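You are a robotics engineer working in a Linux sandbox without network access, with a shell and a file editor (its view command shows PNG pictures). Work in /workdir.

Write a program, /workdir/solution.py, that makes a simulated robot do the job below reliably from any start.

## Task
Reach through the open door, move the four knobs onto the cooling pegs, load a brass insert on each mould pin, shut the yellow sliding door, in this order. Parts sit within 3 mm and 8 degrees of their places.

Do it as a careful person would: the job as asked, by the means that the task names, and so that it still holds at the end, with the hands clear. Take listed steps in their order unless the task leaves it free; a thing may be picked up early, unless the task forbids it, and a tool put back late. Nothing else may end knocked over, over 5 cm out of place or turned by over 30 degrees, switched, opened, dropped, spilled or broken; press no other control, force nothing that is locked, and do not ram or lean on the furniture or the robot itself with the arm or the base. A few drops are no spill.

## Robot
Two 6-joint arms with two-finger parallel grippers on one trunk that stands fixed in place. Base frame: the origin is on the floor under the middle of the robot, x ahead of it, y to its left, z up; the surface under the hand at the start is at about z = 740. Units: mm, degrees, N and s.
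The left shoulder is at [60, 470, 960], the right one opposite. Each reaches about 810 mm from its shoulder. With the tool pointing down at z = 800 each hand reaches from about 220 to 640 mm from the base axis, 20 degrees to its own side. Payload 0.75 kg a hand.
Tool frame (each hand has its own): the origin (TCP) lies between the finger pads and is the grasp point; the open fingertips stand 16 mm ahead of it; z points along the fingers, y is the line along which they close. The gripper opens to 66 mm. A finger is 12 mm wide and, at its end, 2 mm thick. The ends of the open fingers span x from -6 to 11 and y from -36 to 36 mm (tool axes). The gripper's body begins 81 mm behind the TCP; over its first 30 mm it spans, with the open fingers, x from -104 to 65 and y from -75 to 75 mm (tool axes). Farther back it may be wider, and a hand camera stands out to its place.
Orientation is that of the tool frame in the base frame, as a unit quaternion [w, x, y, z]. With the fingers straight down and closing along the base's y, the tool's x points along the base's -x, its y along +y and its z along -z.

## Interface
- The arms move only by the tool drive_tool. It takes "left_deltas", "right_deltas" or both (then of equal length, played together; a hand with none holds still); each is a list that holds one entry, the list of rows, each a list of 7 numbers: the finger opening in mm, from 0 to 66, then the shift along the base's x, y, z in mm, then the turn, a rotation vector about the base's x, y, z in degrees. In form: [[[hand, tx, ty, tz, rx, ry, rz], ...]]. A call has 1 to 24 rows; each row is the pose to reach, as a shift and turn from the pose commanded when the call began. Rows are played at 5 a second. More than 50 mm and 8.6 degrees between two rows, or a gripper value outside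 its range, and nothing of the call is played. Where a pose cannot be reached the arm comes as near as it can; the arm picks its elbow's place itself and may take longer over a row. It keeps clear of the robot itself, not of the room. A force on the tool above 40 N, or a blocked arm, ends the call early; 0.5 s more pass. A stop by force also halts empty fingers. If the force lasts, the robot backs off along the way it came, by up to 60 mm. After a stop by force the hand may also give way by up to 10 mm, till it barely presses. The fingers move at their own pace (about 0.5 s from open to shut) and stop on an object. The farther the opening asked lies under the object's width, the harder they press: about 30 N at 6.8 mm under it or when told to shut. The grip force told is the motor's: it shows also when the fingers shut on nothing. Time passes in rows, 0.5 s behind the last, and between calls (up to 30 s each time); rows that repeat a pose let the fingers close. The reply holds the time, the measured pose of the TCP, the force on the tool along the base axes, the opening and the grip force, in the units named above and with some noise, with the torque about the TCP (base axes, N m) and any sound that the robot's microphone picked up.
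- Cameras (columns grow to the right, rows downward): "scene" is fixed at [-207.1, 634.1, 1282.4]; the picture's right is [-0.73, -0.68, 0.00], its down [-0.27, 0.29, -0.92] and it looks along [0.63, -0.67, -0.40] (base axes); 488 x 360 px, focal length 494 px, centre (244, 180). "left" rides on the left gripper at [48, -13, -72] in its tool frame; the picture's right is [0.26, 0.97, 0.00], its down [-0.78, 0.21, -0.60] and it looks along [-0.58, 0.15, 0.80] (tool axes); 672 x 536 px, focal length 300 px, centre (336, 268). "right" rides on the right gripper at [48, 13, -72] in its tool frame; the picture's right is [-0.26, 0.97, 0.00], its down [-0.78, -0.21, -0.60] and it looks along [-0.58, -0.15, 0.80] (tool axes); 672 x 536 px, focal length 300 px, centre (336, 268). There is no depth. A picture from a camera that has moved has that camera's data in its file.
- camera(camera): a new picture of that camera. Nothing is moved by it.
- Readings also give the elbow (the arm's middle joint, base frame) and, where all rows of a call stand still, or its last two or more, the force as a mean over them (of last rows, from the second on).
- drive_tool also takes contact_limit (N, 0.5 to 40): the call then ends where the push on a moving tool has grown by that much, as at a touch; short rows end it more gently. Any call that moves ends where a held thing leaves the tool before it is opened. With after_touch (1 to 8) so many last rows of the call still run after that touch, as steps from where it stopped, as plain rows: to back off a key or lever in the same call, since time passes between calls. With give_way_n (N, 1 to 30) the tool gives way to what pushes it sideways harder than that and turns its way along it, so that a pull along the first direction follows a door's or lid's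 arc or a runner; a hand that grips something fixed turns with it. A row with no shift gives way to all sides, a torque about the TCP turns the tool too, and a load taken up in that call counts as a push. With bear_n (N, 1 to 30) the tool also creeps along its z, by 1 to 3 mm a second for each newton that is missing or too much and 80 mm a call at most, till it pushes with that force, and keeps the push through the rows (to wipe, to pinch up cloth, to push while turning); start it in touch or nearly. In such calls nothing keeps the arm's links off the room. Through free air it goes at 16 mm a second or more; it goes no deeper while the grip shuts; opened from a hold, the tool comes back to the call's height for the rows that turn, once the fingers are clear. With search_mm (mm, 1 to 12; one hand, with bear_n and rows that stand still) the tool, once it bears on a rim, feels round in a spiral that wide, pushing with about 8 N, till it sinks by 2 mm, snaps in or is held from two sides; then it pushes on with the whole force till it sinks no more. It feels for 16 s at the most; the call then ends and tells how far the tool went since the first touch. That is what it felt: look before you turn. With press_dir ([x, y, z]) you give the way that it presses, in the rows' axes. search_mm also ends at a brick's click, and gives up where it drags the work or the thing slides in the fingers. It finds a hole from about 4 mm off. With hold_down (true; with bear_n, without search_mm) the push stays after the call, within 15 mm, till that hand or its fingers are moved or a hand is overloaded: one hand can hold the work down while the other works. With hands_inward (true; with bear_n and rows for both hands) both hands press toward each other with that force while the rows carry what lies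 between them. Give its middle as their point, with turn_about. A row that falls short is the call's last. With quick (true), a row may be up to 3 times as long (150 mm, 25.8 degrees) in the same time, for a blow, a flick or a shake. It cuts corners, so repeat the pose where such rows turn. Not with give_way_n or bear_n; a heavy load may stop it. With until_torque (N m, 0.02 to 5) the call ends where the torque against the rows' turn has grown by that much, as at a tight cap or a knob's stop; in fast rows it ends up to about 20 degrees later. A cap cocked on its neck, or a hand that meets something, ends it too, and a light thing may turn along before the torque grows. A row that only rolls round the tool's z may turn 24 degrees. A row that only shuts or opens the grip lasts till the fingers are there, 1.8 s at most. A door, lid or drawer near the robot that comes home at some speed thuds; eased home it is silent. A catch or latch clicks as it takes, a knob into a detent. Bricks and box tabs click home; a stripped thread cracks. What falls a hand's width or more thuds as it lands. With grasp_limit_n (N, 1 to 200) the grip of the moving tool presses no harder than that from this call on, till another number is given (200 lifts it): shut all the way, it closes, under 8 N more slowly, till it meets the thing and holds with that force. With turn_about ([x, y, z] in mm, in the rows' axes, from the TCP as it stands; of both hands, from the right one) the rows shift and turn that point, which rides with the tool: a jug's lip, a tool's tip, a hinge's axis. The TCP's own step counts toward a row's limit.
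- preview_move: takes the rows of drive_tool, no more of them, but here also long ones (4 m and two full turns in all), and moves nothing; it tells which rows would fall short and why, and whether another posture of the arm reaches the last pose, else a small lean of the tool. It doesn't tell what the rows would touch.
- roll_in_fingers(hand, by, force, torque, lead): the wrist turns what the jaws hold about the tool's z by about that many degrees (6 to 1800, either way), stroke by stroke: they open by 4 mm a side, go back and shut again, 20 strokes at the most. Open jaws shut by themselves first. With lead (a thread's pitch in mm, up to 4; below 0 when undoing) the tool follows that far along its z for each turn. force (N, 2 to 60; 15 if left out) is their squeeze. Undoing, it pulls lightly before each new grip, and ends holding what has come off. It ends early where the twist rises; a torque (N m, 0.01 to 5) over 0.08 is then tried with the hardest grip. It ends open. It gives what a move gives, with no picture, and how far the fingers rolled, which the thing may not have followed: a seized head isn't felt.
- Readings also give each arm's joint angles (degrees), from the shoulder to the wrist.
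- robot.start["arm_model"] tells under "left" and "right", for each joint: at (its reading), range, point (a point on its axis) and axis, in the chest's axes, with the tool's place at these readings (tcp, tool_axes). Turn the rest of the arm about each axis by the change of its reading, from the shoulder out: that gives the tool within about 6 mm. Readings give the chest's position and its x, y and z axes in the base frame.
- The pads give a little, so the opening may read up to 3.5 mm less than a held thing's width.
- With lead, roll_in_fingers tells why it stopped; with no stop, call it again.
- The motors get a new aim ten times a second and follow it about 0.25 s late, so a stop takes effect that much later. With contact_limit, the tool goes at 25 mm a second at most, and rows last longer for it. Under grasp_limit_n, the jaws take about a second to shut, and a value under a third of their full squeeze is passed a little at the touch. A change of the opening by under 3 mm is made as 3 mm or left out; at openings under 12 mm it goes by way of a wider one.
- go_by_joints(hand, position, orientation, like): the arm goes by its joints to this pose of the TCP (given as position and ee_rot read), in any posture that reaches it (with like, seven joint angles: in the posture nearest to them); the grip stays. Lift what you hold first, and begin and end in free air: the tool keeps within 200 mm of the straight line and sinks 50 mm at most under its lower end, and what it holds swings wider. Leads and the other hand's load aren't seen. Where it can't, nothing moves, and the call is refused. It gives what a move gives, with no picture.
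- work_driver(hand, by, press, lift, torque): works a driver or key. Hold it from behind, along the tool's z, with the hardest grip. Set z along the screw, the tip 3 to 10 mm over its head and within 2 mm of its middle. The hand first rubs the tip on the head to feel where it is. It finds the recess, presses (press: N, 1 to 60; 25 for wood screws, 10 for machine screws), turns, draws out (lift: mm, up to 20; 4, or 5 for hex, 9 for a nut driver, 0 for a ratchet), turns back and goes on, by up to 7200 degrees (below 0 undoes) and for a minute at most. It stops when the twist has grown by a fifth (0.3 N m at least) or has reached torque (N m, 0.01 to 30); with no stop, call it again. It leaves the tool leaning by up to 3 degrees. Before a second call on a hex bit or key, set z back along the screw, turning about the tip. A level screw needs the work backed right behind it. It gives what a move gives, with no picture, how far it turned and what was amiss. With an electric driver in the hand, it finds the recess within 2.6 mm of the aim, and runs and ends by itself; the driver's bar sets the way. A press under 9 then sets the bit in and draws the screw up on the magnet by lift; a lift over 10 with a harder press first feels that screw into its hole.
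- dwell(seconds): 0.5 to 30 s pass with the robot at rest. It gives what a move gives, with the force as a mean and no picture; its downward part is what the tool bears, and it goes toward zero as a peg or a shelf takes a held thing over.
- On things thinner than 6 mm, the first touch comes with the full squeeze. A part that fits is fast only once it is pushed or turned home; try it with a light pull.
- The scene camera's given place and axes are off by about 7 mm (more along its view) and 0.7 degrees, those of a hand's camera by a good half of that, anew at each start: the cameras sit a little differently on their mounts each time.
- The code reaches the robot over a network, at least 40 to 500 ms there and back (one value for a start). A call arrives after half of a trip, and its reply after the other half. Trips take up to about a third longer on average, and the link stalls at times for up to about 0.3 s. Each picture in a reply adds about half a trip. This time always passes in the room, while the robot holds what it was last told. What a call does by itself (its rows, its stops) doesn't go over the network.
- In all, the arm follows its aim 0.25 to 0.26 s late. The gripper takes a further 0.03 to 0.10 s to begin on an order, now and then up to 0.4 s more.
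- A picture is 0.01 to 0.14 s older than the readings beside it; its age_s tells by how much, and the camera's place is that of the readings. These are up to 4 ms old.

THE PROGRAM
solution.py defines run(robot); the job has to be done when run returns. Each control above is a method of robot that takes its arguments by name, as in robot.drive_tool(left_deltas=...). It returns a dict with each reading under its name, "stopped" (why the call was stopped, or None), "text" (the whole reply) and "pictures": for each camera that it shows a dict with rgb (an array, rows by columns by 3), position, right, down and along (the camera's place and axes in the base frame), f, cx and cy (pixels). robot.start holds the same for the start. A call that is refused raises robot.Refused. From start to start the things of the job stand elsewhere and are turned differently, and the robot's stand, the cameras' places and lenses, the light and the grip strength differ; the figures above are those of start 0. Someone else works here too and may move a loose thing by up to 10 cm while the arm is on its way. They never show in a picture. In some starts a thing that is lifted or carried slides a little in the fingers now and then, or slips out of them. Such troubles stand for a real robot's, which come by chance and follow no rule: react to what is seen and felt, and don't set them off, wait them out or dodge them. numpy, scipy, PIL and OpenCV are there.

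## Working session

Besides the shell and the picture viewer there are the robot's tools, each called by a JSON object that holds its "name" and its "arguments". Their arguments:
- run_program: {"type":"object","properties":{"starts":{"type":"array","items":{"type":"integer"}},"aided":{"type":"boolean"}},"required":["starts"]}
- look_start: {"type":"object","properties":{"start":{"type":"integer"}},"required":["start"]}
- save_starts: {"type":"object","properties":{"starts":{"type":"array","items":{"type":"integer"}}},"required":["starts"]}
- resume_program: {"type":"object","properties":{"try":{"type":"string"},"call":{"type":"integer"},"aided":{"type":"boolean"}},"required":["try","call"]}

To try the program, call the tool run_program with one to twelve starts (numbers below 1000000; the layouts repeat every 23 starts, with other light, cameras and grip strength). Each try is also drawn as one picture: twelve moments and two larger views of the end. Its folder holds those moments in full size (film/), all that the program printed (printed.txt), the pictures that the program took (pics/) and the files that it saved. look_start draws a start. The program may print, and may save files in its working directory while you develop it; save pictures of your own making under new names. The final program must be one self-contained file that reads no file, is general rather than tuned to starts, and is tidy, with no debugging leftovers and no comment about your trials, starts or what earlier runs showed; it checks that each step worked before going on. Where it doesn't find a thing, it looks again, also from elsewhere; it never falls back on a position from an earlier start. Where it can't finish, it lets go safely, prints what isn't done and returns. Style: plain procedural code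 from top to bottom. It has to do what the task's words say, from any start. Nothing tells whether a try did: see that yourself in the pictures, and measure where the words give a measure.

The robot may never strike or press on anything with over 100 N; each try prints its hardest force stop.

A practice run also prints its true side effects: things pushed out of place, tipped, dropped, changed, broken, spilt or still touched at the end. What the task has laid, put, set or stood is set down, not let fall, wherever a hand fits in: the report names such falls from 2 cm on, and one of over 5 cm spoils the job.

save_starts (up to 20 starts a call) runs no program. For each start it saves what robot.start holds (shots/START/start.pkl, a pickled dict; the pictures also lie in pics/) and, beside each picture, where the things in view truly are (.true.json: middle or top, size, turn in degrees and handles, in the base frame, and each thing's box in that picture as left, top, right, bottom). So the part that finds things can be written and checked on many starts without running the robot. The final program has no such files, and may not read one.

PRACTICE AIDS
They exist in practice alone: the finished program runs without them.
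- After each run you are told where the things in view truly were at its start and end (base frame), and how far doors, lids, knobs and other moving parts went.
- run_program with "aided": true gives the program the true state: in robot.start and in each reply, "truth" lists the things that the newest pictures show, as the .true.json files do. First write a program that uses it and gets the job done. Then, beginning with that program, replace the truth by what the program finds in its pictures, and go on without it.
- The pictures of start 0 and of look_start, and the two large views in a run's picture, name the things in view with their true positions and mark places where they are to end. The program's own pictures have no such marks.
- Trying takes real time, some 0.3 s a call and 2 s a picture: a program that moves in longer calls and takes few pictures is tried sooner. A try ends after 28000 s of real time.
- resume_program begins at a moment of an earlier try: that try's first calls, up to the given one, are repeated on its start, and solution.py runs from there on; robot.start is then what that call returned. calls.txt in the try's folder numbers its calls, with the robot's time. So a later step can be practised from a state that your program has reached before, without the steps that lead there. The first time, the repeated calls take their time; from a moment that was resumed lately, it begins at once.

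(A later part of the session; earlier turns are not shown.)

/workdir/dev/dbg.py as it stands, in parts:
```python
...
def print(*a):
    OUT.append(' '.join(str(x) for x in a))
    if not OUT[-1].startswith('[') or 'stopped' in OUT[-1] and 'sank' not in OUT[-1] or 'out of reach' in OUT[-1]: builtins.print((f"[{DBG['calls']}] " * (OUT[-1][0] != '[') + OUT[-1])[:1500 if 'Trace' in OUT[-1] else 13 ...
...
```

```bash
cd /workdir && sed -n 560,1040p solution.py
```

```text
    step = (inside - outside) @ colour
    if colour.ndim == 2:
        step = step.max(axis=-1)
    return step / ((inside + outside) @ BRIGHT / 2 + 25)


def outline_match(view, points, normals, colour, width):
    """For each point from -1 to 1, how well the picture shows an edge there; and which of the
    points lie in the picture."""
    pixels = project(view.camera, points)
    step = contrast(sample(view.rgb, pixels - width * normals),
                    sample(view.rgb, pixels + width * normals), colour)
    return np.clip(step / 0.4, -1, 1), in_picture(view, points)


def edge_steps(view, pixels, normals, colour, reach):
    """Offsets along the normals, in half pixels up to reach, and the step in colour at each."""
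    offsets = np.arange(-reach - 2.5, reach + 2.6, 0.5)
    profile = sample(view.rgb, pixels[:, None] + offsets[:, None] * normals[:, None])
    inside = (profile[:, :-8] + profile[:, 1:-7] + profile[:, 2:-6] + profile[:, 3:-5]) / 4
    outside = (profile[:, 5:-3] + profile[:, 6:-2] + profile[:, 7:-1] + profile[:, 8:]) / 4
    level = profile.mean(1, keepdims=True)
    return offsets[4:-4], contrast(level + (inside - outside) / 2, level - (inside - outside) / 2, colour)


def find_edges(view, pixels, normals, colour, reach):
    """The best edge within reach along each normal: its pixel, and whether there is one."""
    offsets, steps = edge_steps(view, pixels, normals, colour, reach)
    best = 1 + np.argmax((steps * np.exp(-0.5 * (offsets / reach) ** 2))[:, 1:-1], axis=1)
    rows = np.arange(len(pixels))
    for _ in range(2):
        climb = np.sign(steps[rows, best + 1] - steps[rows, best - 1]).astype(int)
        best = np.clip(np.where(steps[rows, best + climb] > steps[rows, best], best + climb, best),
                       1, len(offsets) - 2)
    before, peak, after = (steps[rows, best + k] for k in (-1, 0, 1))
    shift = offsets[best] + 0.25 * (after - before) / np.maximum(2 * peak - before - after, 1e-6)
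    return pixels + shift[:, None] * normals, (peak > 0.1) & (peak >= np.maximum(before, after))


# ---------------------------------------------------------------------------------------------
# Measuring the camera's mount, the arms' errors and the equipment's place
# ---------------------------------------------------------------------------------------------
def finger_outlines(camera, gap):
    """Three edges near the tip of each finger, as points and normals."""
    edges = []
    for side in (-1, 1):
        middle = finger_points(camera, gap, side, np.array([-2.0, 8.0, -15.0]))
        for edge in FINGER_EDGES:
            start, end = finger_points(camera, gap, side, edge)
            edges.append(line_outline(camera, start, end, unit((start + end) / 2 - middle), 20))
    return [np.array(column) for column in zip(*edges)]


def measure_mount(world, views):
    """Find how a camera sits on its hand from where its views show the open fingers. True if
    each of their edges was found."""
    shift = slice(views[0].arm.index + 6, views[0].arm.index + 9)
    camera, gap = camera_at(world.state, views[0]), views[0].gap
    points, normals = (column.reshape(120, -1) for column in finger_outlines(camera, gap))
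    best = np.zeros(3)
    for spread, width in ((4.0, 4.0), (1.2, 2.0)):
        tries = best + spread * world.random.normal(size=(4000, 3))
        pixels = project(camera, points - (tries @ camera.tool[1].T)[:, None])
        steps = [contrast(sample(view.rgb, pixels - width * normals),
                          sample(view.rgb, pixels + width * normals), -BRIGHT) for view in views]
        best = tries[np.argmax(np.clip(steps, -0.3, 0.6).mean((0, 2)))]

    def pixels_for(state):
        camera = camera_at(state, views[0])
        return project(camera, finger_outlines(camera, gap)[0].reshape(-1, 3))

    def misses(state):
        return np.sum((pixels_for(state) - edges) * normals, axis=-1)[found] / 2.5

    estimate = world.state.copy()
    estimate[shift] += best
    for reach in (5.0, 3.0):
        edges, found = (np.array(column) for column in zip(
            *(find_edges(view, pixels_for(estimate), normals, -BRIGHT, reach) for view in views)))
        estimate, cov = fit_step(misses, estimate, world.state, world.cov, reach / 5)
    world.state, world.cov = estimate, cov
    found[found] = np.abs(misses(estimate)) < 0.6
    return found.any(0).reshape(6, -1).mean(1).min() > 0.5


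def measure_attitude(world, view):
    """Turn the camera till the picture's straight lines run along the machine's axes."""
    grey = (255 * (view.rgb @ BRIGHT / 255) ** 0.6).astype(np.uint8)
    lines = cv2.createLineSegmentDetector().detect(grey)[0].reshape(-1, 2, 2) + 0.5
    lengths = np.linalg.norm(lines[:, 0] - lines[:, 1], axis=1)
    lines, weights = lines[lengths > 25], np.minimum(lengths[lengths > 25], 120)

    def planes(state):
        rays = rays_through(camera_at(state, view), lines)
        return unit(np.cross(rays[:, 0], rays[:, 1])) @ frame_pose(state, "machine")[1]

    normals, best = planes(world.state), np.zeros(3)
    for spread, sharpness in (((7, 7, 20), 0.02), ((1.5, 1.5, 1.5), 0.006)):
        tries = best + world.random.uniform(-1, 1, (12000, 3)) * spread
        off = np.abs(rotation(tries) @ normals.T).min(1)
        best = tries[np.argmax(np.exp(-(off / sharpness) ** 2) @ weights)]

    def attitude(state):
        return frame_pose(state, "machine")[1].T @ camera_at(state, view).axes

    seen, estimate = rotation(best) @ attitude(world.state), world.state
    for _ in range(2):
        estimate, cov = fit_step(lambda s: rotation_vector(attitude(s) @ seen.T) / 0.4,
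                                 estimate, world.state, world.cov, 1e3)
    world.state, world.cov = estimate, cov


def search_frame(world, views, frame, xs, ys, step):
    """Move a frame to where its outlines fit the views best, near any of these shifts."""
    index = frame_slice(frame).start
    nearby = np.array(list(product(np.linspace(-step / 2, step / 2, 11), repeat=2)))
    best = (-np.inf, None)
    for node in product(xs, ys):
        state = world.state.copy()
        state[index:index + 2] = node
        shifts = np.pad(nearby, ((0, 0), (0, 1))) @ frame_pose(state, frame)[1].T
        score = np.zeros(len(nearby))
        for view in views:
            for own, colour, points, normals in landmarks(state, view.camera):
                if frame in ("machine", own):
                    match, shown = outline_match(view, points[::2] + shifts[:, None], normals[::2],
                                                 colour, 4.0)
                    score += np.sum((match - 0.2) * shown, axis=1)
        best = max(best, (score.max(), tuple(node + nearby[np.argmax(score)])))
    world.state[index:index + 2] = best[1]


def likeliest_change(world, slope, strengths):
    """The change of state that puts most outline points on edges. slope tells how it moves each
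    point along its normal, strengths how strong the edges are there, in steps of half a pixel."""
    root = np.linalg.cholesky(world.cov)
    effects, sizes, directions = np.linalg.svd(slope @ root, full_matrices=False)
    effects, directions = (effects * sizes)[:, :9], directions[:9]
    stride = np.linalg.norm(effects, axis=0) / np.sqrt(len(effects))
    rows, middle = np.arange(len(strengths)), strengths.shape[1] // 2
    tries = world.random.normal(size=(2500, len(directions))) * world.random.uniform(0, 3.5, (2500, 1))
    for blur in (7.0, 5.0, 3.5, 2.5, 1.8, 1.2):
        kernel = np.exp(-0.5 * (np.arange(-3 * blur, 3 * blur, 0.5) / blur) ** 2)
        merit = np.max([np.roll(strengths, k - len(kernel) // 2, 1) * weight
                        for k, weight in enumerate(kernel)], axis=0)
        columns = np.clip(np.rint(2 * tries @ effects.T).astype(int) + middle, 0, 2 * middle)
        scores = merit[rows, columns].sum(1) - 0.5 * np.square(tries).sum(1)
        best = tries[np.argsort(-scores)[:100]]
        jumps = world.random.normal(size=(1500, len(directions))) * np.minimum(0.3 * blur / stride, 0.6)
        tries = np.vstack([best, np.tile(best, (15, 1)) + jumps])
    return root @ (best[0] @ directions)


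def clear_of_yellow(world, view, points, normals):
    """Which outline points have none of the yellow equipment beside them in the picture."""
    yellow = solids(world, {*BOXES, "pins", "handle"}.difference(YELLOW_BOXES), keep_free=False)
    beside = rays_through(view.camera, project(view.camera, points) + 4 * normals)
    return in_sight(view.camera.position, yellow, view.camera.position + 1500 * beside)


def measure_place(world, view):
    """Fit the equipment's outlines to a view. Returns how many points of each frame fit, and how
    many should have."""
    drift = np.zeros(len(world.state))
    drift[frame_slice("mould").start:] = [0.2, 0.2, 0.02] * 3 + [0.1, 0.5, 0.0]
    world.cov = world.cov + np.diag(drift ** 2)
    set_camera(world, view)
    obstacles = in_the_way(world, view, keep_free=True)
    marks = landmarks(world.state, view.camera)
    points, normals = (np.concatenate([m[k] for m in marks]) for k in (2, 3))
    owner = np.concatenate([np.full(len(m[2]), k) for k, m in enumerate(marks)])
    shown = in_picture(view, points)
    shown[shown] = in_sight(view.camera.position, obstacles, points[shown])
    shown &= ~np.array([m[1] is YELLOW for m in marks])[owner] | clear_of_yellow(world, view, points, normals)
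    if not shown.any():
        return dict.fromkeys(FRAMES, (0, 0))
    points, normals, owner = points[shown], normals[shown], owner[shown]
    frames = np.array([FRAMES.index(m[0]) for m in marks])[owner]

    def poses(state):
        origins, axes = zip(*(frame_pose(state, frame) for frame in FRAMES))
        return np.array(origins)[frames], np.array(axes)[frames]

    origins, axes = poses(world.state)
    local = np.einsum("ni,nij->nj", points - origins, axes)

    def pixels(state):
        origins, axes = poses(state)
        return project(camera_at(state, view), origins + np.einsum("nij,nj->ni", axes, local))

    def by_outline(function, state, reach):
        return [function(view, pixels(state)[owner == k], normals[owner == k], marks[k][1], reach)
                for k in np.unique(owner)]

    def misses(state):
        return (np.sum((pixels(state) - edges) * normals, axis=1) / spread)[found]

    # The points of one outline share the error of its place in the model.
    shared = EDGE_ERROR * view.f / np.linalg.norm(points - view.camera.position, axis=1)
    spread = np.sqrt(1.0 + np.bincount(owner)[owner] * shared ** 2)
    strengths = np.concatenate([steps for _, steps in by_outline(edge_steps, world.state, 45.0)])
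    slope = slopes(lambda state: np.sum(pixels(state) * normals, axis=1), world.state)[1]
    estimate = world.state + likeliest_change(world, slope, np.clip(strengths / 0.35, 0, 1))
    for reach in (5.0, 4.0, 3.0):
        edges, found = (np.concatenate(column) for column in zip(*by_outline(find_edges, estimate, reach)))
        estimate, cov = fit_step(misses, estimate, world.state, world.cov, 0.6 * reach / spread[found])
    world.state, world.cov = estimate, cov
    set_camera(world, view)
    fitting = frames[found][np.abs(misses(estimate)) * spread[found] < 1.0 + 2 * shared[found]]
    return {frame: (int(np.sum(fitting == k)), int(np.sum(frames == k)))
            for k, frame in enumerate(FRAMES)}


def loosen_arm(world, arm, way):
    """An arm's errors change a little as its posture does."""
    joints = np.arange(arm.index, arm.index + 6)
    world.cov[joints, joints] += np.square([0.04, 0.08, 0.08, 0.1, 0.1, 0.1]) * min(way / 60, 2)


# ---------------------------------------------------------------------------------------------
# Finding the knobs and inserts
# ---------------------------------------------------------------------------------------------
def grid(xs, ys):
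    return np.stack(np.meshgrid(xs, ys), axis=-1).reshape(-1, 2)


def resting_height(kind, axis):
    """How far above the floor the middle of a part lies."""
    return max(r * np.hypot(axis[0], axis[1]) - h * axis[2] for r, h in kind.rings)


def postures(kind, odd=False):
    """The axes with which a part can rest: standing, lying, on its head and, if odd ones are asked
    for, on its chamfer or propped against something."""
    (foot, low), (top, high) = kind.rings[:2]
    turns = about(2, np.arange(0, 360, 15))
    on_side = turns @ unit(np.array([high - low, 0.0, top - foot]))
    axes = [UP, *on_side[:12]] if kind.reversible else [UP, *on_side, -UP]
    return axes + [axis for tilt in kind.odd_tilts if odd for axis in turns @ about(1, tilt) @ UP]


def likeness(view, kind):
    """For each pixel from 0 to 1, how much its surroundings have the colour of such a part."""
    red, green, blue = np.log(view.rgb + 10).transpose(2, 0, 1)
    if kind is INSERT:
        alike = (green - blue > 0.33) & (green - blue < 1.4) & (red - green > 0.04)
    else:
        alike = (np.abs(red - blue) < 0.25) & (green > np.log(45))
    return cv2.blur(alike.astype(np.float32), (7, 7))


def coloured_like(view, kind, centres):
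    """At which of these places the picture has the colour of such a part."""
    beside = np.outer([-0.55, 0, 0.55], kind.radius * view.camera.axes[:, 0])[:, None]
    return sample(view.likeness[kind.name], project(view.camera, centres + beside)).mean(0) > 0.15


def grain_of(view):
    """For each pixel, the way in which the brightness changes round it: the cosine and sine of
    twice its angle, times how clearly it does."""
    down, right = np.gradient(np.log(view.rgb @ BRIGHT + 10).astype(np.float32))
    right, down = np.array([right, down]) * np.minimum(1, 0.04 / (np.hypot(right, down) + 1e-6))
    sums = cv2.GaussianBlur(np.dstack([right ** 2 - down ** 2, 2 * right * down, right ** 2 + down ** 2]), (0, 0), 2)
    return sums[..., :2] / (sums[..., 2:] + 1e-4)


def part_outlines(camera, kind, centre, axis):
    """A part's outline and, where it shows, an insert's bore or the brass in a knob's underside,
    each as colour, points and normals."""
    corners = np.concatenate([circle(centre + h * axis, axis, r) for r, h in kind.rings])
    outlines = [(kind.colour, *round_outline(camera, corners, 60))]
    facing = unit(camera.position - centre) @ axis
    if kind is INSERT and abs(facing) > 0.25:
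        bore = circle(centre + np.sign(facing) * BORE_END * axis, axis, BORE_RADIUS)
        outlines.append((-REDDISH, *round_outline(camera, bore, 24)))
    if kind is KNOB and facing < -0.25:
        outlines.append((BRASS, *round_outline(camera, circle(centre - kind.half * axis, axis, INSERT.radius), 24)))
    return outlines


def well_placed(view, points):
    """Which points the camera sees from near enough and from well above."""
    sight = points - view.camera.position
    distance = np.linalg.norm(sight, axis=-1)
    return (distance < 480) & (sight @ view.camera.axes[:, 2] > 35) & (-sight[..., 2] > 0.4 * distance)


def resting_on(world, kind, spots, axis):
    """The middles of parts that rest on these spots with this axis."""
    return np.column_stack([spots[:, :2], floor_under(world, spots) + resting_height(kind, axis)])


def grain_scores(view, centres, axis, rings):
    """How well the picture's grain runs along the flutes of a knob at each of these places, taken
    on the near side of these rings."""
    side = unit(np.cross(axis, centres - view.camera.position))
    turn = np.linspace(-0.9, 0.9, 5)[:, None, None]
    radial = np.sin(turn) * side + np.cos(turn) * np.cross(axis, side)
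    points = centres + np.array([h * axis + r * radial for r, h in rings])
    pixels = project(view.camera, points)
    x, y = np.moveaxis(unit(project(view.camera, points + axis - 0.13 * radial) - pixels), -1, 0)
    grain = sample(view.grain, pixels)
    return np.mean((grain[..., 0] * (y * y - x * x) - grain[..., 1] * 2 * x * y) * in_picture(view, points), (0, 1))


def rough_scores(view, kind, centres, axis):
    """How well the picture shows a part with this axis at each of these places."""
    camera = view.camera
    scores = np.full(len(centres), -1.0)
    near = coloured_like(view, kind, centres) | ~in_picture(view, centres)
    if near.any():
        sight = centres[near] - camera.position
        first = unit(np.cross(sight, camera.axes[:, 0]))
        turn = np.linspace(0, 2 * np.pi, 20, endpoint=False)[:, None, None]
        outward = np.cos(turn) * first + np.sin(turn) * unit(np.cross(sight, first))
        radial = unit(outward - (outward @ axis)[..., None] * axis)
        rims = np.array([h * axis + r * radial for r, h in kind.rings])
        farthest = np.argmax(np.sum(rims * outward, axis=-1), axis=0)
        points = centres[near] + np.take_along_axis(rims, farthest[None, ..., None], 0)[0]
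        normals = unit(project(camera, points + outward) - project(camera, points))
        match, shown = outline_match(view, points, normals, kind.colour, 2.5)
        scores[near] = np.sum(match * shown, axis=0) / np.maximum(shown.sum(0), 14)
        if kind is KNOB:
            brass = project(camera, centres[near] + circle(-kind.half * axis, axis, 6.2, 6)[:, None])
            scores[near] += (grain_scores(view, centres[near], axis, FLUTED[::2])
                             + sample(view.likeness[INSERT.name], brass).mean(0) * (unit(sight) @ axis > 0.25))
    return scores


def fluting(view, centre, axis):
    """Up to 1, how well the brightness round the wall of a knob repeats from flute to flute while
    the end that shows is free of them."""
    radial = circle(np.zeros(3), axis, 1.0, 8 * FLUTES)
    wall = centre + np.array([h * axis + r * radial for r, h in FLUTED])
    facing = np.sum((radial + 0.13 * axis) * unit(view.camera.position - wall[2]), axis=1)
    shade = np.log(sample(view.rgb, project(view.camera, wall)) @ BRIGHT + 10).mean(0)
    ripple = np.clip(shade - np.mean([np.roll(shade, k) for k in range(-4, 4)], axis=0), -0.15, 0.15)
    ripple *= np.clip(facing / 0.3, 0, 1) * in_picture(view, wall).all(0)
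    end = np.clip(2.5 * unit(view.camera.position - centre) @ axis, -1, 1)
    stray = grain_scores(view, centre[None], axis, [(r, np.sign(end) * KNOB.half) for r in (10, 13)])[0]
    return ripple @ np.roll(ripple, 8) / (ripple @ ripple + 0.01) - abs(end) * max(stray, 0)


def fit_part(view, obstacles, kind, centre, axis, spread, reaches):
    """Fit a part to a view, from a guess with the covariance of its shift and turn. The score
    tells how well it fits and shown how much of it is in sight, both from 0 to 1."""
    camera = view.camera
    per_mm = view.f / np.linalg.norm(centre - camera.position)
    estimate, cov = np.zeros(6), spread
    for reach in reaches:
        turn = rotation(estimate[3:])
        outlines = part_outlines(camera, kind, centre + estimate[:3], turn @ axis)
        points, normals = (np.concatenate([o[k] for o in outlines]) for k in (1, 2))
        reach = max(2.0, reach * per_mm)
        edges, found = (np.concatenate(column) for column in zip(
            *(find_edges(view, project(camera, p), n, colour, reach) for colour, p, n in outlines)))
        shown = in_picture(view, points) & in_sight(view.camera.position, obstacles, points)
        offsets = (points - centre - estimate[:3]) @ turn
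        bore = found & shown & (np.arange(len(points)) >= 60)

        def misses(x):
            # A bore's edge may show anywhere on its chamfer, so its size is left free within that.
            pixels = project(camera, centre + x[:3] + offsets @ rotation(x[3:]).T)
            off = np.sum((pixels - edges) * normals, axis=1)
            if bore.sum() > 16:
                off[bore] -= np.clip(off[bore].mean(), -0.7 * per_mm, 0.3 * per_mm)
            return off[found & shown] / 2.0

        estimate, cov = fit_step(misses, estimate, np.zeros(6), spread, reach / 4)
    match = np.concatenate([outline_match(view, p, n, colour, 2.0)[0] for colour, p, n in outlines])
    close = np.zeros(len(points))
    close[found & shown] = np.exp(-(2.0 * misses(estimate) / (0.7 + 0.4 * per_mm)) ** 2)
    merit = np.where(match > 0, match * (0.3 + 0.7 * close), match) * shown
    centre, axis = centre + estimate[:3], rotation(estimate[3:]) @ axis
    inside = centre + 0.55 * (points[:60] - centre)[shown[:60]]
    alike = sample(view.likeness[kind.name], project(camera, inside)).sum() / max(len(inside), 1)
    score = merit[:60].sum() / max(shown[:60].sum(), 30)
    score += merit[60:].sum() / 48 + (fluting(view, centre, axis) if kind is KNOB else 0.0)
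    return SimpleNamespace(kind=kind, centre=centre, axis=axis, cov=cov, shown=shown[:60].mean(),
                           score=score * min(1.0, alike / 0.4), distance=view.f / per_mm, doubt=0,
                           trusted=False)


def resting_spread(axis):
    """The covariance of a guess at a part that rests on a level surface or leans on something."""
    if 0.25 < abs(axis[2]) < 0.98:
        return np.diag(np.square([3.0, 3.0, 1.5, 7.0, 7.0, 7.0]))
    return np.diag(np.square([3.0, 3.0, 0.3, 0.5, 0.5, 0.5 if abs(axis[2]) > 0.9 else 12.0]))


def best_fit(world, view, obstacles, kind, near, axes):
    """The place where a point appears, and the posture among these, that fit the view best."""
    steps = np.linspace(-1, 1, 9) * (3 + kind.radius / 3)
    sight, floor = near - view.camera.position, floor_under(world, near)
    guesses = []
    for axis in axes:
        farther = np.clip(floor + resting_height(kind, axis) - near[2], -10, 10) / sight[2]
        centres = resting_on(world, kind, (near + farther * sight)[:2] + grid(steps, steps), axis)
        scores = rough_scores(view, kind, centres, axis)
        guesses.append((scores.max() + (abs(axis[2]) > 0.98) * 9, centres[np.argmax(scores)], axis))
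    guesses = sorted(guesses, key=lambda guess: -guess[0])[:3 + len(axes) // 20]
    fits = [fit_part(view, obstacles, kind, centre, axis, resting_spread(axis), (2.5, 1.5, 1.0))
            for _, centre, axis in guesses]
    for fit in fits:
        # A part that leans toward the camera looks much like one that stands, the more if it is half hidden.
        fit.score -= (0.25 < fit.axis[2] < 0.98) * (1.2 - fit.shown)
    return max(fits, key=lambda fit: fit.score * min(1.0, fit.shown + 0.25) + 0.1 * fit.axis[2])


def convincing(fit):
    """Whether a fit is good enough to believe in; the more of it is hidden, the better it has to be."""
    return fit.shown > 0.45 and fit.score > fit.kind.sure + 1.5 * max(0.8 - fit.shown, 0)


def overlapping(view, fit, part):
    """Whether two parts would take up the same room. For two of a kind, the view tells little about
    their distance along the line of sight."""
    offset, sight = fit.centre - part.centre, unit(fit.centre - view.camera.position)
    offset -= (fit.kind is part.kind) * np.clip(offset @ sight, -15, 15) * sight
    return np.linalg.norm(offset) < 0.85 * (fit.kind.radius + part.kind.radius)


def parts_of(world, kind):
    return [part for part in world.parts if part.kind is kind]


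def forget(world, part):
    """A part is no longer where it was; it has to be searched for, beginning there."""
    world.parts = [other for other in world.parts if other is not part]
    world.lost_at, world.searched = part.centre, False


def in_the_way(world, view, without=(), keep_free=False):
    """The obstacles that may hide something from a view, with what its own hand holds."""
    held = view.arm.held
    extra = [part_cone(held, 1.5)] if held and not among(held, without) else []
    return solids(world, without, extra, keep_free)


def check_part(world, view, part):
    """Measure a known part anew if the view shows it well; doubt it if it isn't there, or if it
    turns out to be another one that is known."""
    distance = np.linalg.norm(part.centre - view.camera.position)
    points = part_outlines(view.camera, part.kind, part.centre, part.axis)[0][1]
    if not well_placed(view, part.centre) or in_picture(view, points).mean() < 0.5:
        return
    obstacles = in_the_way(world, view, (part, "pins"))
    shown = np.mean(in_picture(view, points) & in_sight(view.camera.position, obstacles, points))
    if shown < (0.5 if distance < 150 else 0.7):
        return
    fit = best_fit(world, view, obstacles, part.kind, part.centre, [part.axis])
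    if fit.score < part.kind.sure or not standing(part):
        other = best_fit(world, view, obstacles, part.kind, part.centre,
                         postures(part.kind, part.kind.name in world.lost))
        fit = other if convincing(other) and other.score > fit.score else fit
    if any(other is not part and np.linalg.norm(other.centre - fit.centre) < part.kind.radius
           for other in parts_of(world, part.kind)):
        part.doubt += 1
    elif fit.score > part.kind.likely:
        moved = np.linalg.norm(fit.centre - part.centre) > 5 and fit.score > part.kind.sure
        if moved or distance < max(150, 1.2 * part.distance):
            vars(part).update(vars(fit), view=view)
        part.doubt = 0
    elif shown > 0.75:
        part.doubt += 1


def find_parts(world, view, kind, spots, axes):
    """Add the parts of a kind that the view shows on these spots and that aren't known yet."""
    spots = placed(world.state, "machine", np.pad(spots, ((0, 0), (0, 1))))[:, :2]
    centres = np.column_stack([spots, floor_under(world, spots) + kind.half])
    hopeful = well_placed(view, centres) & in_picture(view, centres) & coloured_like(view, kind, centres)
    obstacles, centres = in_the_way(world, view, ("pins",)), centres[hopeful]
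    centres = centres[distance_to(obstacles, centres + UP * kind.radius) > 0.6 * kind.radius]
    centres = np.array([resting_on(world, kind, centres, axis) for axis in axes])
    scores = np.array([rough_scores(view, kind, row, axis) for row, axis in zip(centres, axes)])
    best = (scores > 0.4) & (scores == scores.max(0))
    centres, scores = centres[best], scores[best]
    scores *= in_sight(view.camera.position, obstacles, centres + UP * kind.half)
    for _ in range(14):
        if not scores.any():
```

```bash
cd /workdir && sed -n 1040,1500p solution.py
```

```text
        if not scores.any():
            break
        guess = centres[np.argmax(scores)]
        fit = best_fit(world, view, in_the_way(world, view, ("pins",)), kind, guess, axes)
        rivals = [part for part in world.parts if overlapping(view, fit, part)]
        if convincing(fit) and all(part.kind.radius < kind.radius for part in rivals):
            fit.view = view
            world.parts.append(fit)
            for part in rivals:
                forget(world, part)
        scores[np.linalg.norm(centres - guess, axis=1) < kind.radius * (1.7 if fit.score > kind.sure else 0.8)] = 0


def measure_held(world, view):
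    """Measure how the held part sits between the fingers. It may be where it was gripped, or have
    slid, most likely down, but hardly toward the camera, although glare makes it look so."""
    arm, part = view.arm, view.arm.held
    position, axes = view.camera.tool
    centre, axis = position + axes @ arm.grip[0], axes @ arm.grip[1]
    whole = SimpleNamespace(**{**vars(view), "free": np.ones_like(view.free)})
    obstacles = in_the_way(world, view, (part, "pins"))
    frame = np.column_stack([unit(np.cross(axes[:, 1], UP)), axes[:, 1], UP])

    def unlikeliness(centres, tilted):
        return (np.linalg.norm((centres - centre) @ frame / [30, 10, 150], axis=-1)
                + np.abs((centres - centre) @ unit(centre - view.camera.position)) / 60
                + angle_between(tilted, axis) / 150)

    def fit_from(centre, axis, spread):
        spread = block_diag(frame, frame) * spread
        return fit_part(whole, obstacles, part.kind, centre, axis, spread @ spread.T, (1.5, 1.0, 0.7))

    def best_fits(centres, count):
        guesses = []
        for tilted in rotation(np.outer(range(-45, 46, 9), axes[:, 1])) @ axis:
            scores = rough_scores(whole, part.kind, centres, tilted) - unlikeliness(centres, tilted)
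            guesses.append((scores.max(), centres[np.argmax(scores)], tilted))
        return [fit_from(*guess[1:], (1.0, 0.7, 2.0, 1.0, 4.0, 1.0))
                for guess in sorted(guesses, key=lambda guess: -guess[0])[:count]]

    gripped, near = position + axes @ arm.gripped_at, np.arange(-3, 3.1, 0.75)
    fits = [fit_from(centre, axis, (0.6, 0.7, 1.0, 1.0, 2.0, 1.0)),
            *best_fits(centre + grid(np.arange(-9, 9.1, 1.0), np.arange(-18, 9.1, 0.75)) @ frame[:, ::2].T, 3),
            *best_fits(gripped + grid(near, near) @ frame[:, ::2].T, 2)]
    fit = max(fits, key=lambda fit: fit.score - unlikeliness(fit.centre, fit.axis))
    sight, at_first = np.array([fit.centre, gripped]) - view.camera.position
    fit.centre = fit.centre + unit(sight) * max(np.linalg.norm(at_first) - 3 - np.linalg.norm(sight), 0)
    vars(part).update(vars(fit), view=view)
    arm.grip = (fit.centre - position) @ axes, fit.axis @ axes


def locate(world, view):
    """Fit the equipment to a view, allowing for greater errors of the arm if need be. True if it
    fits; a view that doesn't changes nothing."""
    state, cov = world.state, world.cov
    for doubt in (0.0, 1.0):
        joints = np.arange(view.arm.index, view.arm.index + 6)
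        world.cov[joints, joints] += doubt * np.square([0.3, 0.4, 0.4, 1.0, 1.0, 1.0])
        view.support = measure_place(world, view)
        fitting, shown = np.sum(list(view.support.values()), axis=0)
        if fitting >= 0.45 * shown:
            return True
        world.state, world.cov = state, cov
    return False


def study(world, view):
    """Take from a view all that it tells about the equipment and the parts."""
    origin, axes = frame_pose(world.state, "machine")
    if not locate(world, view):
        raise Setback("the picture does not match the machine")
    for part in world.parts:
        part.centre = placed(world.state, "machine", (part.centre - origin) @ axes)
    view.likeness, view.grain = {kind.name: likeness(view, kind) for kind in (KNOB, INSERT)}, grain_of(view)
    if view.arm.held:
        measure_held(world, view)
    for part in sorted(world.parts, key=lambda p: np.linalg.norm(p.centre - view.camera.position)):
        if not among(part, [arm.held for arm in world.arms]):
            check_part(world, view, part)
    for part in world.parts:
        if part.doubt >= 2:
            forget(world, part)
    if len(parts_of(world, KNOB)) < 4:
        spots = np.vstack([grid(range(-60, 61, 3), range(-81, 82, 3)), np.array(PINS["cooling"])[:, :2]])
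        find_parts(world, view, KNOB, spots, [UP])
    if len(parts_of(world, KNOB)) < 4 and KNOB.name in world.lost:
        find_parts(world, view, KNOB, grid(range(-276, 200, 5), range(-500, 600, 5)), postures(KNOB, True))
    find_parts(world, view, INSERT, grid(range(-276, 200, 3), range(-500, 600, 3)),
               postures(INSERT, len(parts_of(world, INSERT)) < 4 and INSERT.name in world.lost))


# ---------------------------------------------------------------------------------------------
# Room for the arm, and paths
# ---------------------------------------------------------------------------------------------
def hand_spheres(arm, gap):
    """Centres (tool frame) and radii of spheres that cover the hand and what it holds."""
    spheres = [(x, side * (gap / 2 + y), z, 0.04 * (16.5 - z))
               for z, back, front, inner, outer in FINGER_SECTIONS for side in (-1, 1)
               for x in (back, (back + front) / 2, front) for y in (inner, outer)]
    spheres += [*BODY_SPHERES, (55, 15 * arm.side, -80, 19)]
    if arm.held:
        centre, axis = arm.grip
        spheres += [(*point, 0) for r, h in arm.held.kind.rings
                    for point in circle(centre + h * axis, axis, r, 10)]
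    spheres = np.array(spheres, float)
    return spheres[:, :3], spheres[:, 3]


def arm_cones(world, arm):
    elbow, wrist, position, _ = chain(arm, true_joints(world, arm))
    return [((a + b) / 2, unit(b - a), np.linalg.norm(b - a) / 2 + 25, radius, radius)
            for a, b, radius in ((arm.shoulder, elbow, 50), (elbow, wrist, 50), (wrist, position, 110))]


def other_arm(world, arm):
    return world.arms[arm is world.arms[0]]


def clearance(arm, obstacles, joints, gap):
    """The least distance of the arm from the obstacles at each of these sets of joint angles."""
    centres, radii = hand_spheres(arm, gap)
    radii = np.append(radii, [38] * 4 + [48])
    room = []
    for batch in np.split(joints, range(40, len(joints), 40)):
        elbow, wrist, position, axes = chain(arm, batch)
        points = np.concatenate([position[:, None] + centres @ axes.transpose(0, 2, 1),
                                 np.linspace(wrist, elbow, 6, axis=1)[:, 1:]], axis=1)
        room.append((distance_to(obstacles, points) - radii).min(1))
    return np.concatenate(room)


def reachable(joints):
    return np.all((joints > JOINT_LOW) & (joints < JOINT_HIGH), axis=-1)


def posture_cost(joints):
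    """Low for postures far from a straight elbow, a straight wrist and a twisted hand."""
    return ((np.maximum(90 - joints[..., 2], 0) / 32) ** 2 + np.maximum(35 - joints[..., 4], 0) / 10
            + np.maximum(joints[..., 4] - 100, 0) / 15 + np.log1p((joints[..., 3] / 70) ** 2)
            + np.log1p((joints[..., 5] / 80) ** 2))


def way(start, end):
    """About how far the parts of the hand travel between two sets of joint angles."""
    return np.linalg.norm((end - start) * [9, 9, 7, 3, 4, 2], axis=-1)


def hand_marks(arm, joints):
    """Where the TCP and the hand's farthest corner are."""
    positions, attitudes = forward(arm, joints)
    return np.stack([positions, positions + attitudes @ [-100.0, 0.0, -110.0]], axis=-2)


def waypoints(world, arm, ends):
    """Joint angles drawn by chance round the ends of a move and between them, mostly farther back
    and higher. Some keep the hand's attitude and some the wrist's joints."""
    draw = world.random
    between = ends[0] + np.clip(draw.uniform(-0.6, 1.6, (400, 1)), 0, 1) * (ends[1] - ends[0])
    positions, attitudes = forward(arm, between)
    size = draw.uniform(0.2, 1, (400, 1)) * np.linspace(0.8, 1.6, 400)[:, None]
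    nodes = inverse(arm, positions + size * draw.uniform((-170, -120, -20), (30, 120, 170), (400, 3)),
                    rotation(size * draw.normal(0, 10, (400, 3))) @ attitudes)
    nodes[::2, 3:] = between[::2, 3:] + size[::2] * draw.normal(0, 15, (200, 3))
    return nodes[reachable(nodes)]


def in_steps(start, end, step):
    return np.linspace(start, end, 2 + int(way(start, end) / step))[1:]


def free_steps(clear, start, end):
    """The steps from start straight toward end as far as they are clear, and whether all are."""
    steps = in_steps(start, end, 10.0)
    for first in range(0, len(steps), 12):
        good = clear(steps[first:first + 12])
        if not good.all():
            return steps[:first + np.argmin(good)], False
    return steps, True


def grow_route(clear, ends, nodes):
    """Grow routes from both ends toward the nodes and toward each other. Returns the first whole
    route, or None."""
    trees = [[ends[:1]], [ends[1:]]]
    for turn, aim in enumerate(nodes):
        grown = {}
        for side in (turn % 2, 1 - turn % 2):
            tips = np.array([route[-1] for route in trees[side]])
            route = trees[side][np.argmin(way(tips, aim))]
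            steps, whole = free_steps(clear, route[-1], aim)
            if whole and grown:
                grown[side] = route
                return np.vstack([grown[0], grown[1][::-1]])
            if len(steps) < 3:
                break
            aim = steps[-1 if whole else -2]
            grown[side] = np.vstack([route, aim])
            trees[side].append(grown[side])
    return None


def straightened(clear, route):
    """The route with its corners cut, seen from its last point."""
    stops = np.vstack([route[:1], *(in_steps(a, b, 70.0) for a, b in zip(route, route[1:]))])
    kept = [len(stops) - 1]
    while kept[-1]:
        kept.append(next(k for k in range(kept[-1])
                         if k == kept[-1] - 1 or free_steps(clear, stops[kept[-1]], stops[k])[1]))
    return stops[kept]


def find_path(world, arm, goal):
    """Joint angles to pass through so that the arm keeps clear of everything."""
    obstacles = solids(world, extra=arm_cones(world, other_arm(world, arm)))
    gap = max(arm.gap, arm.opening)
    ends = np.array([true_joints(world, arm), goal])
    room_at_ends, marks_at_ends = clearance(arm, obstacles, ends, gap), hand_marks(arm, ends)

    def clear(joints):
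        gone = np.linalg.norm(hand_marks(arm, joints)[:, None] - marks_at_ends, axis=-1).max(-1)
        needed = np.min(room_at_ends - 1.5 + gone * margin / 180, axis=1)
        return clearance(arm, obstacles, joints, gap) >= np.minimum(needed, margin)

    for margin in (22.0, 15.0, 9.0):
        if free_steps(clear, *ends)[1]:
            return ends[1:]
        nodes = waypoints(world, arm, ends)
        route = grow_route(clear, ends, nodes[clear(nodes)])
        if route is not None:
            return straightened(clear, straightened(clear, route))[1:]
    raise Setback(f"the {arm.name} arm finds no free path")


# ---------------------------------------------------------------------------------------------
# Moving. A joint only follows once its command leads it by its play, so the commands do.
# ---------------------------------------------------------------------------------------------
def play(world, arm, commands, **options):
    """Send commanded joint angles as rows. Returns why the arm was stopped, or None."""
    start, start_axes = forward(arm, arm.command)
    positions, attitudes = forward(arm, np.asarray(commands))
    rows = np.column_stack([np.full(len(positions), arm.opening), positions - start,
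                            rotation_vector(attitudes @ start_axes.T)])
    before = arm.q
    try:
        reply = world.robot.drive_tool(**{arm.name + "_deltas": [rows.tolist()]}, **options)
    except world.robot.Refused as refusal:
        raise Setback(f"a move of the {arm.name} arm was refused: {refusal}") from refusal
    for each in world.arms:
        take_reading(each, reply)
    fell_short = "out of reach" in reply["text"]
    arm.command = arm.q.copy() if reply["stopped"] or fell_short else np.array(commands[-1])
    world.clicked |= "click" in reply["text"]
    world.leaning = "leant on" in reply["text"]
    loosen_arm(world, arm, way(before, arm.q))
    carry_along(world, arm)
    if fell_short and way(arm.q, commands[-1]) > 20:
        return "it does not reach"
    return reply["stopped"]


def carry_along(world, arm):
    if arm.held:
        position, axes = tool_pose(world, arm)
        arm.held.centre, arm.held.axis = position + axes @ arm.grip[0], axes @ arm.grip[1]


def joint_play(arm):
    """Half of each joint's dead band; the shoulder's grows with the load."""
    reach = np.linalg.norm((forward(arm, arm.q)[0] - arm.shoulder)[:2])
    return PLAY + [0, 0.0009 * reach, 0, 0, 0, 0]


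def short_steps(arm, commands):
    """The commands after the first, with more put between those too far apart for a row."""
    positions, attitudes = forward(arm, commands)
    shifts = np.linalg.norm(np.diff(positions, axis=0), axis=1)
    turns = np.linalg.norm(rotation_vector(attitudes[1:] @ attitudes[:-1].transpose(0, 2, 1)), axis=1)
    return np.concatenate([np.linspace(start, end, 2 + int(max(shift / 45, turn / 7.5)))[1:]
                           for start, end, shift, turn in zip(commands, commands[1:], shifts, turns)])


def follow(world, arm, changes):
    """Take the joints through these changes, one a row."""
    start, half_play, was_leaning = arm.q, joint_play(arm), world.leaning
    lead, last, commands = arm.command - start, np.zeros(6), []
    for change in changes:
        turning = np.abs(change - last) > 0.025
        ahead = np.sign(change - last)
        lead = np.where(turning, ahead * np.maximum(half_play, ahead * lead), lead)
        last = np.where(turning, change, last)
        commands.append(start + change + lead)
    commands = short_steps(arm, np.array([arm.command, *commands, commands[-1]]))
    for batch in np.array_split(commands, 1 + (len(commands) - 1) // 22):
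        stopped = play(world, arm, batch)
        if arm.held and arm.gap < arm.held.kind.gaps[0]:
            raise Setback(f"the {arm.held.kind.name} slipped out of the fingers")
        if stopped:
            raise Setback(f"the {arm.name} arm was stopped: {stopped}")
        if world.leaning and not was_leaning:
            raise Setback(f"the {arm.name} arm touches something")
    moved = arm.q - start
    free = (np.abs(moved) > 0.12) & (np.sign(lead) * (last - moved) < 0.6 * np.abs(last) + 0.1)
    arm.command = np.where(free, arm.q + np.sign(lead) * half_play, arm.command)


def go(world, arm, goal, pace=28.0):
    """Move straight in the joints to these true angles, by about pace mm a row."""
    change = goal - true_joints(world, arm)
    steps = np.array([0.5] + [1.0] * int(way(0, change) / pace) + [0.5])
    follow(world, arm, np.outer(np.cumsum(steps) / steps.sum(), change))


def nudge(world, arm, shift):
    """Shift the TCP a little, with the wrist's joints left as they are."""
    joints = true_joints(world, arm)
    positions = forward(arm, joints + np.vstack([np.zeros(6), 0.01 * np.eye(6)[:3]]))[0]
    joints[:3] += 0.85 * np.linalg.solve((positions[1:] - positions[0]).T / 0.01, shift)
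    go(world, arm, joints, pace=4.0)


def glide(world, arm, position, axes, pace=7.0):
    """Move the TCP straight to a pose nearby, by about pace mm a row."""
    start, start_axes = tool_pose(world, arm)
    turn = rotation_vector(axes @ start_axes.T)
    count = 2 + int((np.linalg.norm(position - start) + 3 * np.linalg.norm(turn)) / pace)
    share = np.linspace(0, 1, count + 1)[1:, None]
    joints = inverse(arm, start + share * (position - start), rotation(share * turn) @ start_axes)
    if not np.all((joints > JOINT_LOW - 7) & (joints < JOINT_HIGH + 7)):
        raise Setback(f"the {arm.name} arm does not reach")
    follow(world, arm, joints - true_joints(world, arm))


def lift(world, arm, rise):
    position, axes = tool_pose(world, arm)
    glide(world, arm, position + rise * UP, axes)


def strain(arm):
    """How far the command leads the TCP beyond what the joints' play explains."""
    lead, half_play = arm.command - arm.q, joint_play(arm)
    return forward(arm, arm.q + lead - np.clip(lead, -half_play, half_play))[0] - forward(arm, arm.q)[0]


def relax(world, arm):
    """Take back whatever the command leads the joints by, so that the hand no longer presses."""
    play(world, arm, np.linspace(arm.command, arm.q, 5)[1:])


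def set_fingers(world, arm, opening):
    arm.opening = opening
    play(world, arm, [arm.command] * 3)


def travel(world, arm, position, axes, opening):
    """Go to a pose on a free path, with the other arm out of the way. The fingers close to this
    opening on the way, or open to it there."""
    idle = other_arm(world, arm)
    if not idle.parked:
        park(world, idle)
    arm.parked, arm.opening = False, min(arm.opening, opening)
    take_path(world, arm, inverse(arm, position, axes))
    if arm.opening < opening:
        set_fingers(world, arm, opening)


def take_path(world, arm, goal):
    for joints in find_path(world, arm, goal):
        go(world, arm, joints)


def park(world, arm):
    position = arm.shoulder + [150, 60 * arm.side, 20]
    take_path(world, arm, inverse(arm, position, hand_attitude(20 * arm.side, 0)))
    arm.parked = True


def take_view(world, arm):
    view = new_view(arm, world.robot.camera(camera=arm.name)["pictures"][arm.name])
    arm.q = view.q
    carry_along(world, arm)
    return view


def look(world, arm):
    view = take_view(world, arm)
    study(world, view)
    return view


# ---------------------------------------------------------------------------------------------
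# Choosing what to do next. A job is its cost, the arm, the part, the attitude of the grip, the
# part's end that is to be the top, and the target (frame and foot) where it is to stand.
# ---------------------------------------------------------------------------------------------
NO_JOB = (np.inf,)


def cheapest(options):
    return min(options, key=lambda option: option[0], default=NO_JOB)


def room_cost(room):
    return (np.maximum(7 - room, 0) / 1.5) ** 2


def way_out(attitudes, slant):
    """How the hand moves for each mm that it rises from a grip: with a slant, it also draws back."""
    return UP - slant * attitudes[..., 2] * [1, 1, 0]


def pose_costs(world, arm, obstacles, positions, attitudes, gap, rises=RISES, slant=0.0):
    """What it costs to come down to each of these poses: infinite where the arm doesn't reach or
    has no room. After setbacks the costs vary by chance, so that other ways are tried."""
    joints = np.array([inverse(arm, positions + rise * way_out(attitudes, slant), attitudes) for rise in rises])
    good = reachable(joints).all(0) & (np.ptp(joints, axis=0).max(-1) < 45)
    room = np.full(good.shape, np.inf)
    for level in joints:
        if good.any():
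            room[good] = np.minimum(room[good], clearance(arm, obstacles, level[good], gap))
            good &= room > max(1.0 - 0.5 * world.setbacks, -2.0)
    costs = posture_cost(joints[0]) + room_cost(room)
    costs += 0.7 * min(world.setbacks, 4) * world.random.random(costs.shape)
    return np.where(good, costs, np.inf)


def plain_fingers(kind):
    """How the fingers go round a part: the extra cost of that, their opening, the point between
    them and the extra height at which they take it, and the way in."""
    return SimpleNamespace(cost=0.0, opening=kind.opening, pad=GRIP_POINT, rise=0.0, slack=2.0,
                           rises=RISES, slant=0.0)


def finger_sets(world, part):
    """The ways for the fingers to go round a part. In a tight place they open less and take it
    near its top with their very tips; unless it is on a pin, they come and go at a slant."""
    on_pin = distance_to(solids(world, [part]), part.centre) < 5
    return [plain_fingers(part.kind),
            *(SimpleNamespace(cost=6.0 + rise, opening=2 * part.kind.radius + 7, pad=TIP_POINT, rise=rise,
                              slack=1.0, rises=(1.5, *RISES[1:]), slant=0.0 if on_pin else SLANT)
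              for rise in (3.5, 7.0) if standing(part))]


def attitude_costs(world, arm, obstacles, point, fingers, yaws=YAWS):
    """What it costs to bring the fingers down on a point, for each yaw and lean."""
    attitudes = hand_attitude(yaws[:, None], LEANS)
    costs = pose_costs(world, arm, obstacles, point + fingers.rise * UP - attitudes @ fingers.pad,
                       attitudes, fingers.opening, fingers.rises, fingers.slant)
    return costs + fingers.cost + ((LEANS - 12) / 25) ** 2


def stand_costs(world, arm, kind, foot, without=()):
    """The least cost, for each lean, of holding a part that stands at this foot."""
    point = foot + UP * (kind.half + kind.grip_at)
    return attitude_costs(world, arm, solids(world, without), point, plain_fingers(kind)).min(0)


def at_lean(costs, lean):
    return costs[LEANS == lean].min(initial=np.inf)


def raising_costs(world, kind, foot):
    """For each yaw, the cost of standing up a part that lies at this foot with its top that way."""
```

```bash
cd /workdir && python3 - <<'E'
import ast,re,collections
s=open('solution.py').read(); t=ast.parse(s)
names=[]
for n in t.body:
    if isinstance(n,(ast.FunctionDef,ast.ClassDef)): names.append(n.name)
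    elif isinstance(n,ast.Assign):
        for x in ast.walk(n.targets[0]):
            if isinstance(x,ast.Name): names.append(x.id)
    elif isinstance(n,(ast.Import,ast.ImportFrom)): names+= [a.asname or a.name for a in n.names]
used=collections.Counter(x.id for x in ast.walk(t) if isinstance(x,ast.Name) and isinstance(x.ctx,ast.Load))
print('unused',[n for n in names if not used[n]])
# unused locals and parameters
for f in ast.walk(t):
    if isinstance(f,ast.FunctionDef):
        st={x.id for x in ast.walk(f) if isinstance(x,ast.Name) and isinstance(x.ctx,ast.Store)}|{a.arg for a in f.args.args}
        ld={x.id for x in ast.walk(f) if isinstance(x,ast.Name) and isinstance(x.ctx,ast.Load)}
        if st-ld-{'_'}: print(f.name,st-ld-{'_'})
attrs=collections.Counter(x.attr for x in ast.walk(t) if isinstance(x,ast.Attribute) and isinstance(x.ctx,ast.Load))
kw={k.arg for x in ast.walk(t) if isinstance(x,ast.Call) and getattr(x.func,'id','')=='SimpleNamespace' for k in x.keywords if k.arg}
print('unused fields',[k for k in kw if not attrs[k]])
E
grep -n "strain" dev/dbg.py src/*.py; cat dev/ed.py; grep -n -E "DEAR|ROUGH|RELEASE|RISES|SLANT|SKEWS|EDGE_ERROR|FLUTE" solution.py | cut -c1-130
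```

```text
unused ['strain']
unused fields []
dev/dbg.py:61:wrap('lower', after=lambda r, w, arm, t, *a: NOTE('lower', held_miss(w, arm, t), strain(arm), arm.force))
src/p3.py:249:def strain(arm):
def sub(f, a, b, n=1):
    f='/workdir/src/'+f; p=open(f).read(); assert p.count(a)==n, (f, a, p.count(a)); open(f,'w').write(p.replace(a,b))
103:FLUTES = 16
104:FLUTED = [(19.7 - 0.13 * h, h) for h in (-10, -6, -2, 2, 5)]
105:EDGE_ERROR = 0.3
129:RISES = (4.0, 18.0, HOVER + 8)
130:SLANT = 0.7
131:DEAR = 10.0
132:ROUGH = 30.0
133:RELEASE = 14.0
137:SKEWS = np.array([-20.0, -10.0, 0.0, 10.0, 20.0])
758:    shared = EDGE_ERROR * view.f / np.linalg.norm(points - view.camera.position, axis=1)
884:            scores[near] += (grain_scores(view, centres[near], axis, FLUTED[::2])
892:    radial = circle(np.zeros(3), axis, 1.0, 8 * FLUTES)
893:    wall = centre + np.array([h * axis + r * radial for r, h in FLUTED])
1449:def pose_costs(world, arm, obstacles, positions, attitudes, gap, rises=RISES, slant=0.0):
1468:                           rises=RISES, slant=0.0)
1477:                              slack=1.0, rises=(1.5, *RISES[1:]), slant=0.0 if on_pin else SLANT)
1534:        yaws, extra = heading_of(part.axis) + SKEWS, (SKEWS[:, None] / 8) ** 2
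1616:    jobs = [(cost + ROUGH, arm, part, attitude, top, None) for arm, cost, attitude, top, _ in ways]
1635:        if job[0] > DEAR * (1 + world.detours):
1872:    costs = pose_costs(world, empty, solids(world), positions, attitudes, arm.gap + RELEASE)
1985:    set_fingers(world, arm, min(arm.gap + RELEASE, 66.0))
2000:            set_fingers(world, arm, np.clip(arm.gap + RELEASE, 20.0, 66.0))
2002:        ends = np.array([position + rise * way_out(axes, slant) for slant in ((0.0,) if arm.held else (0.0, SLANT))
```

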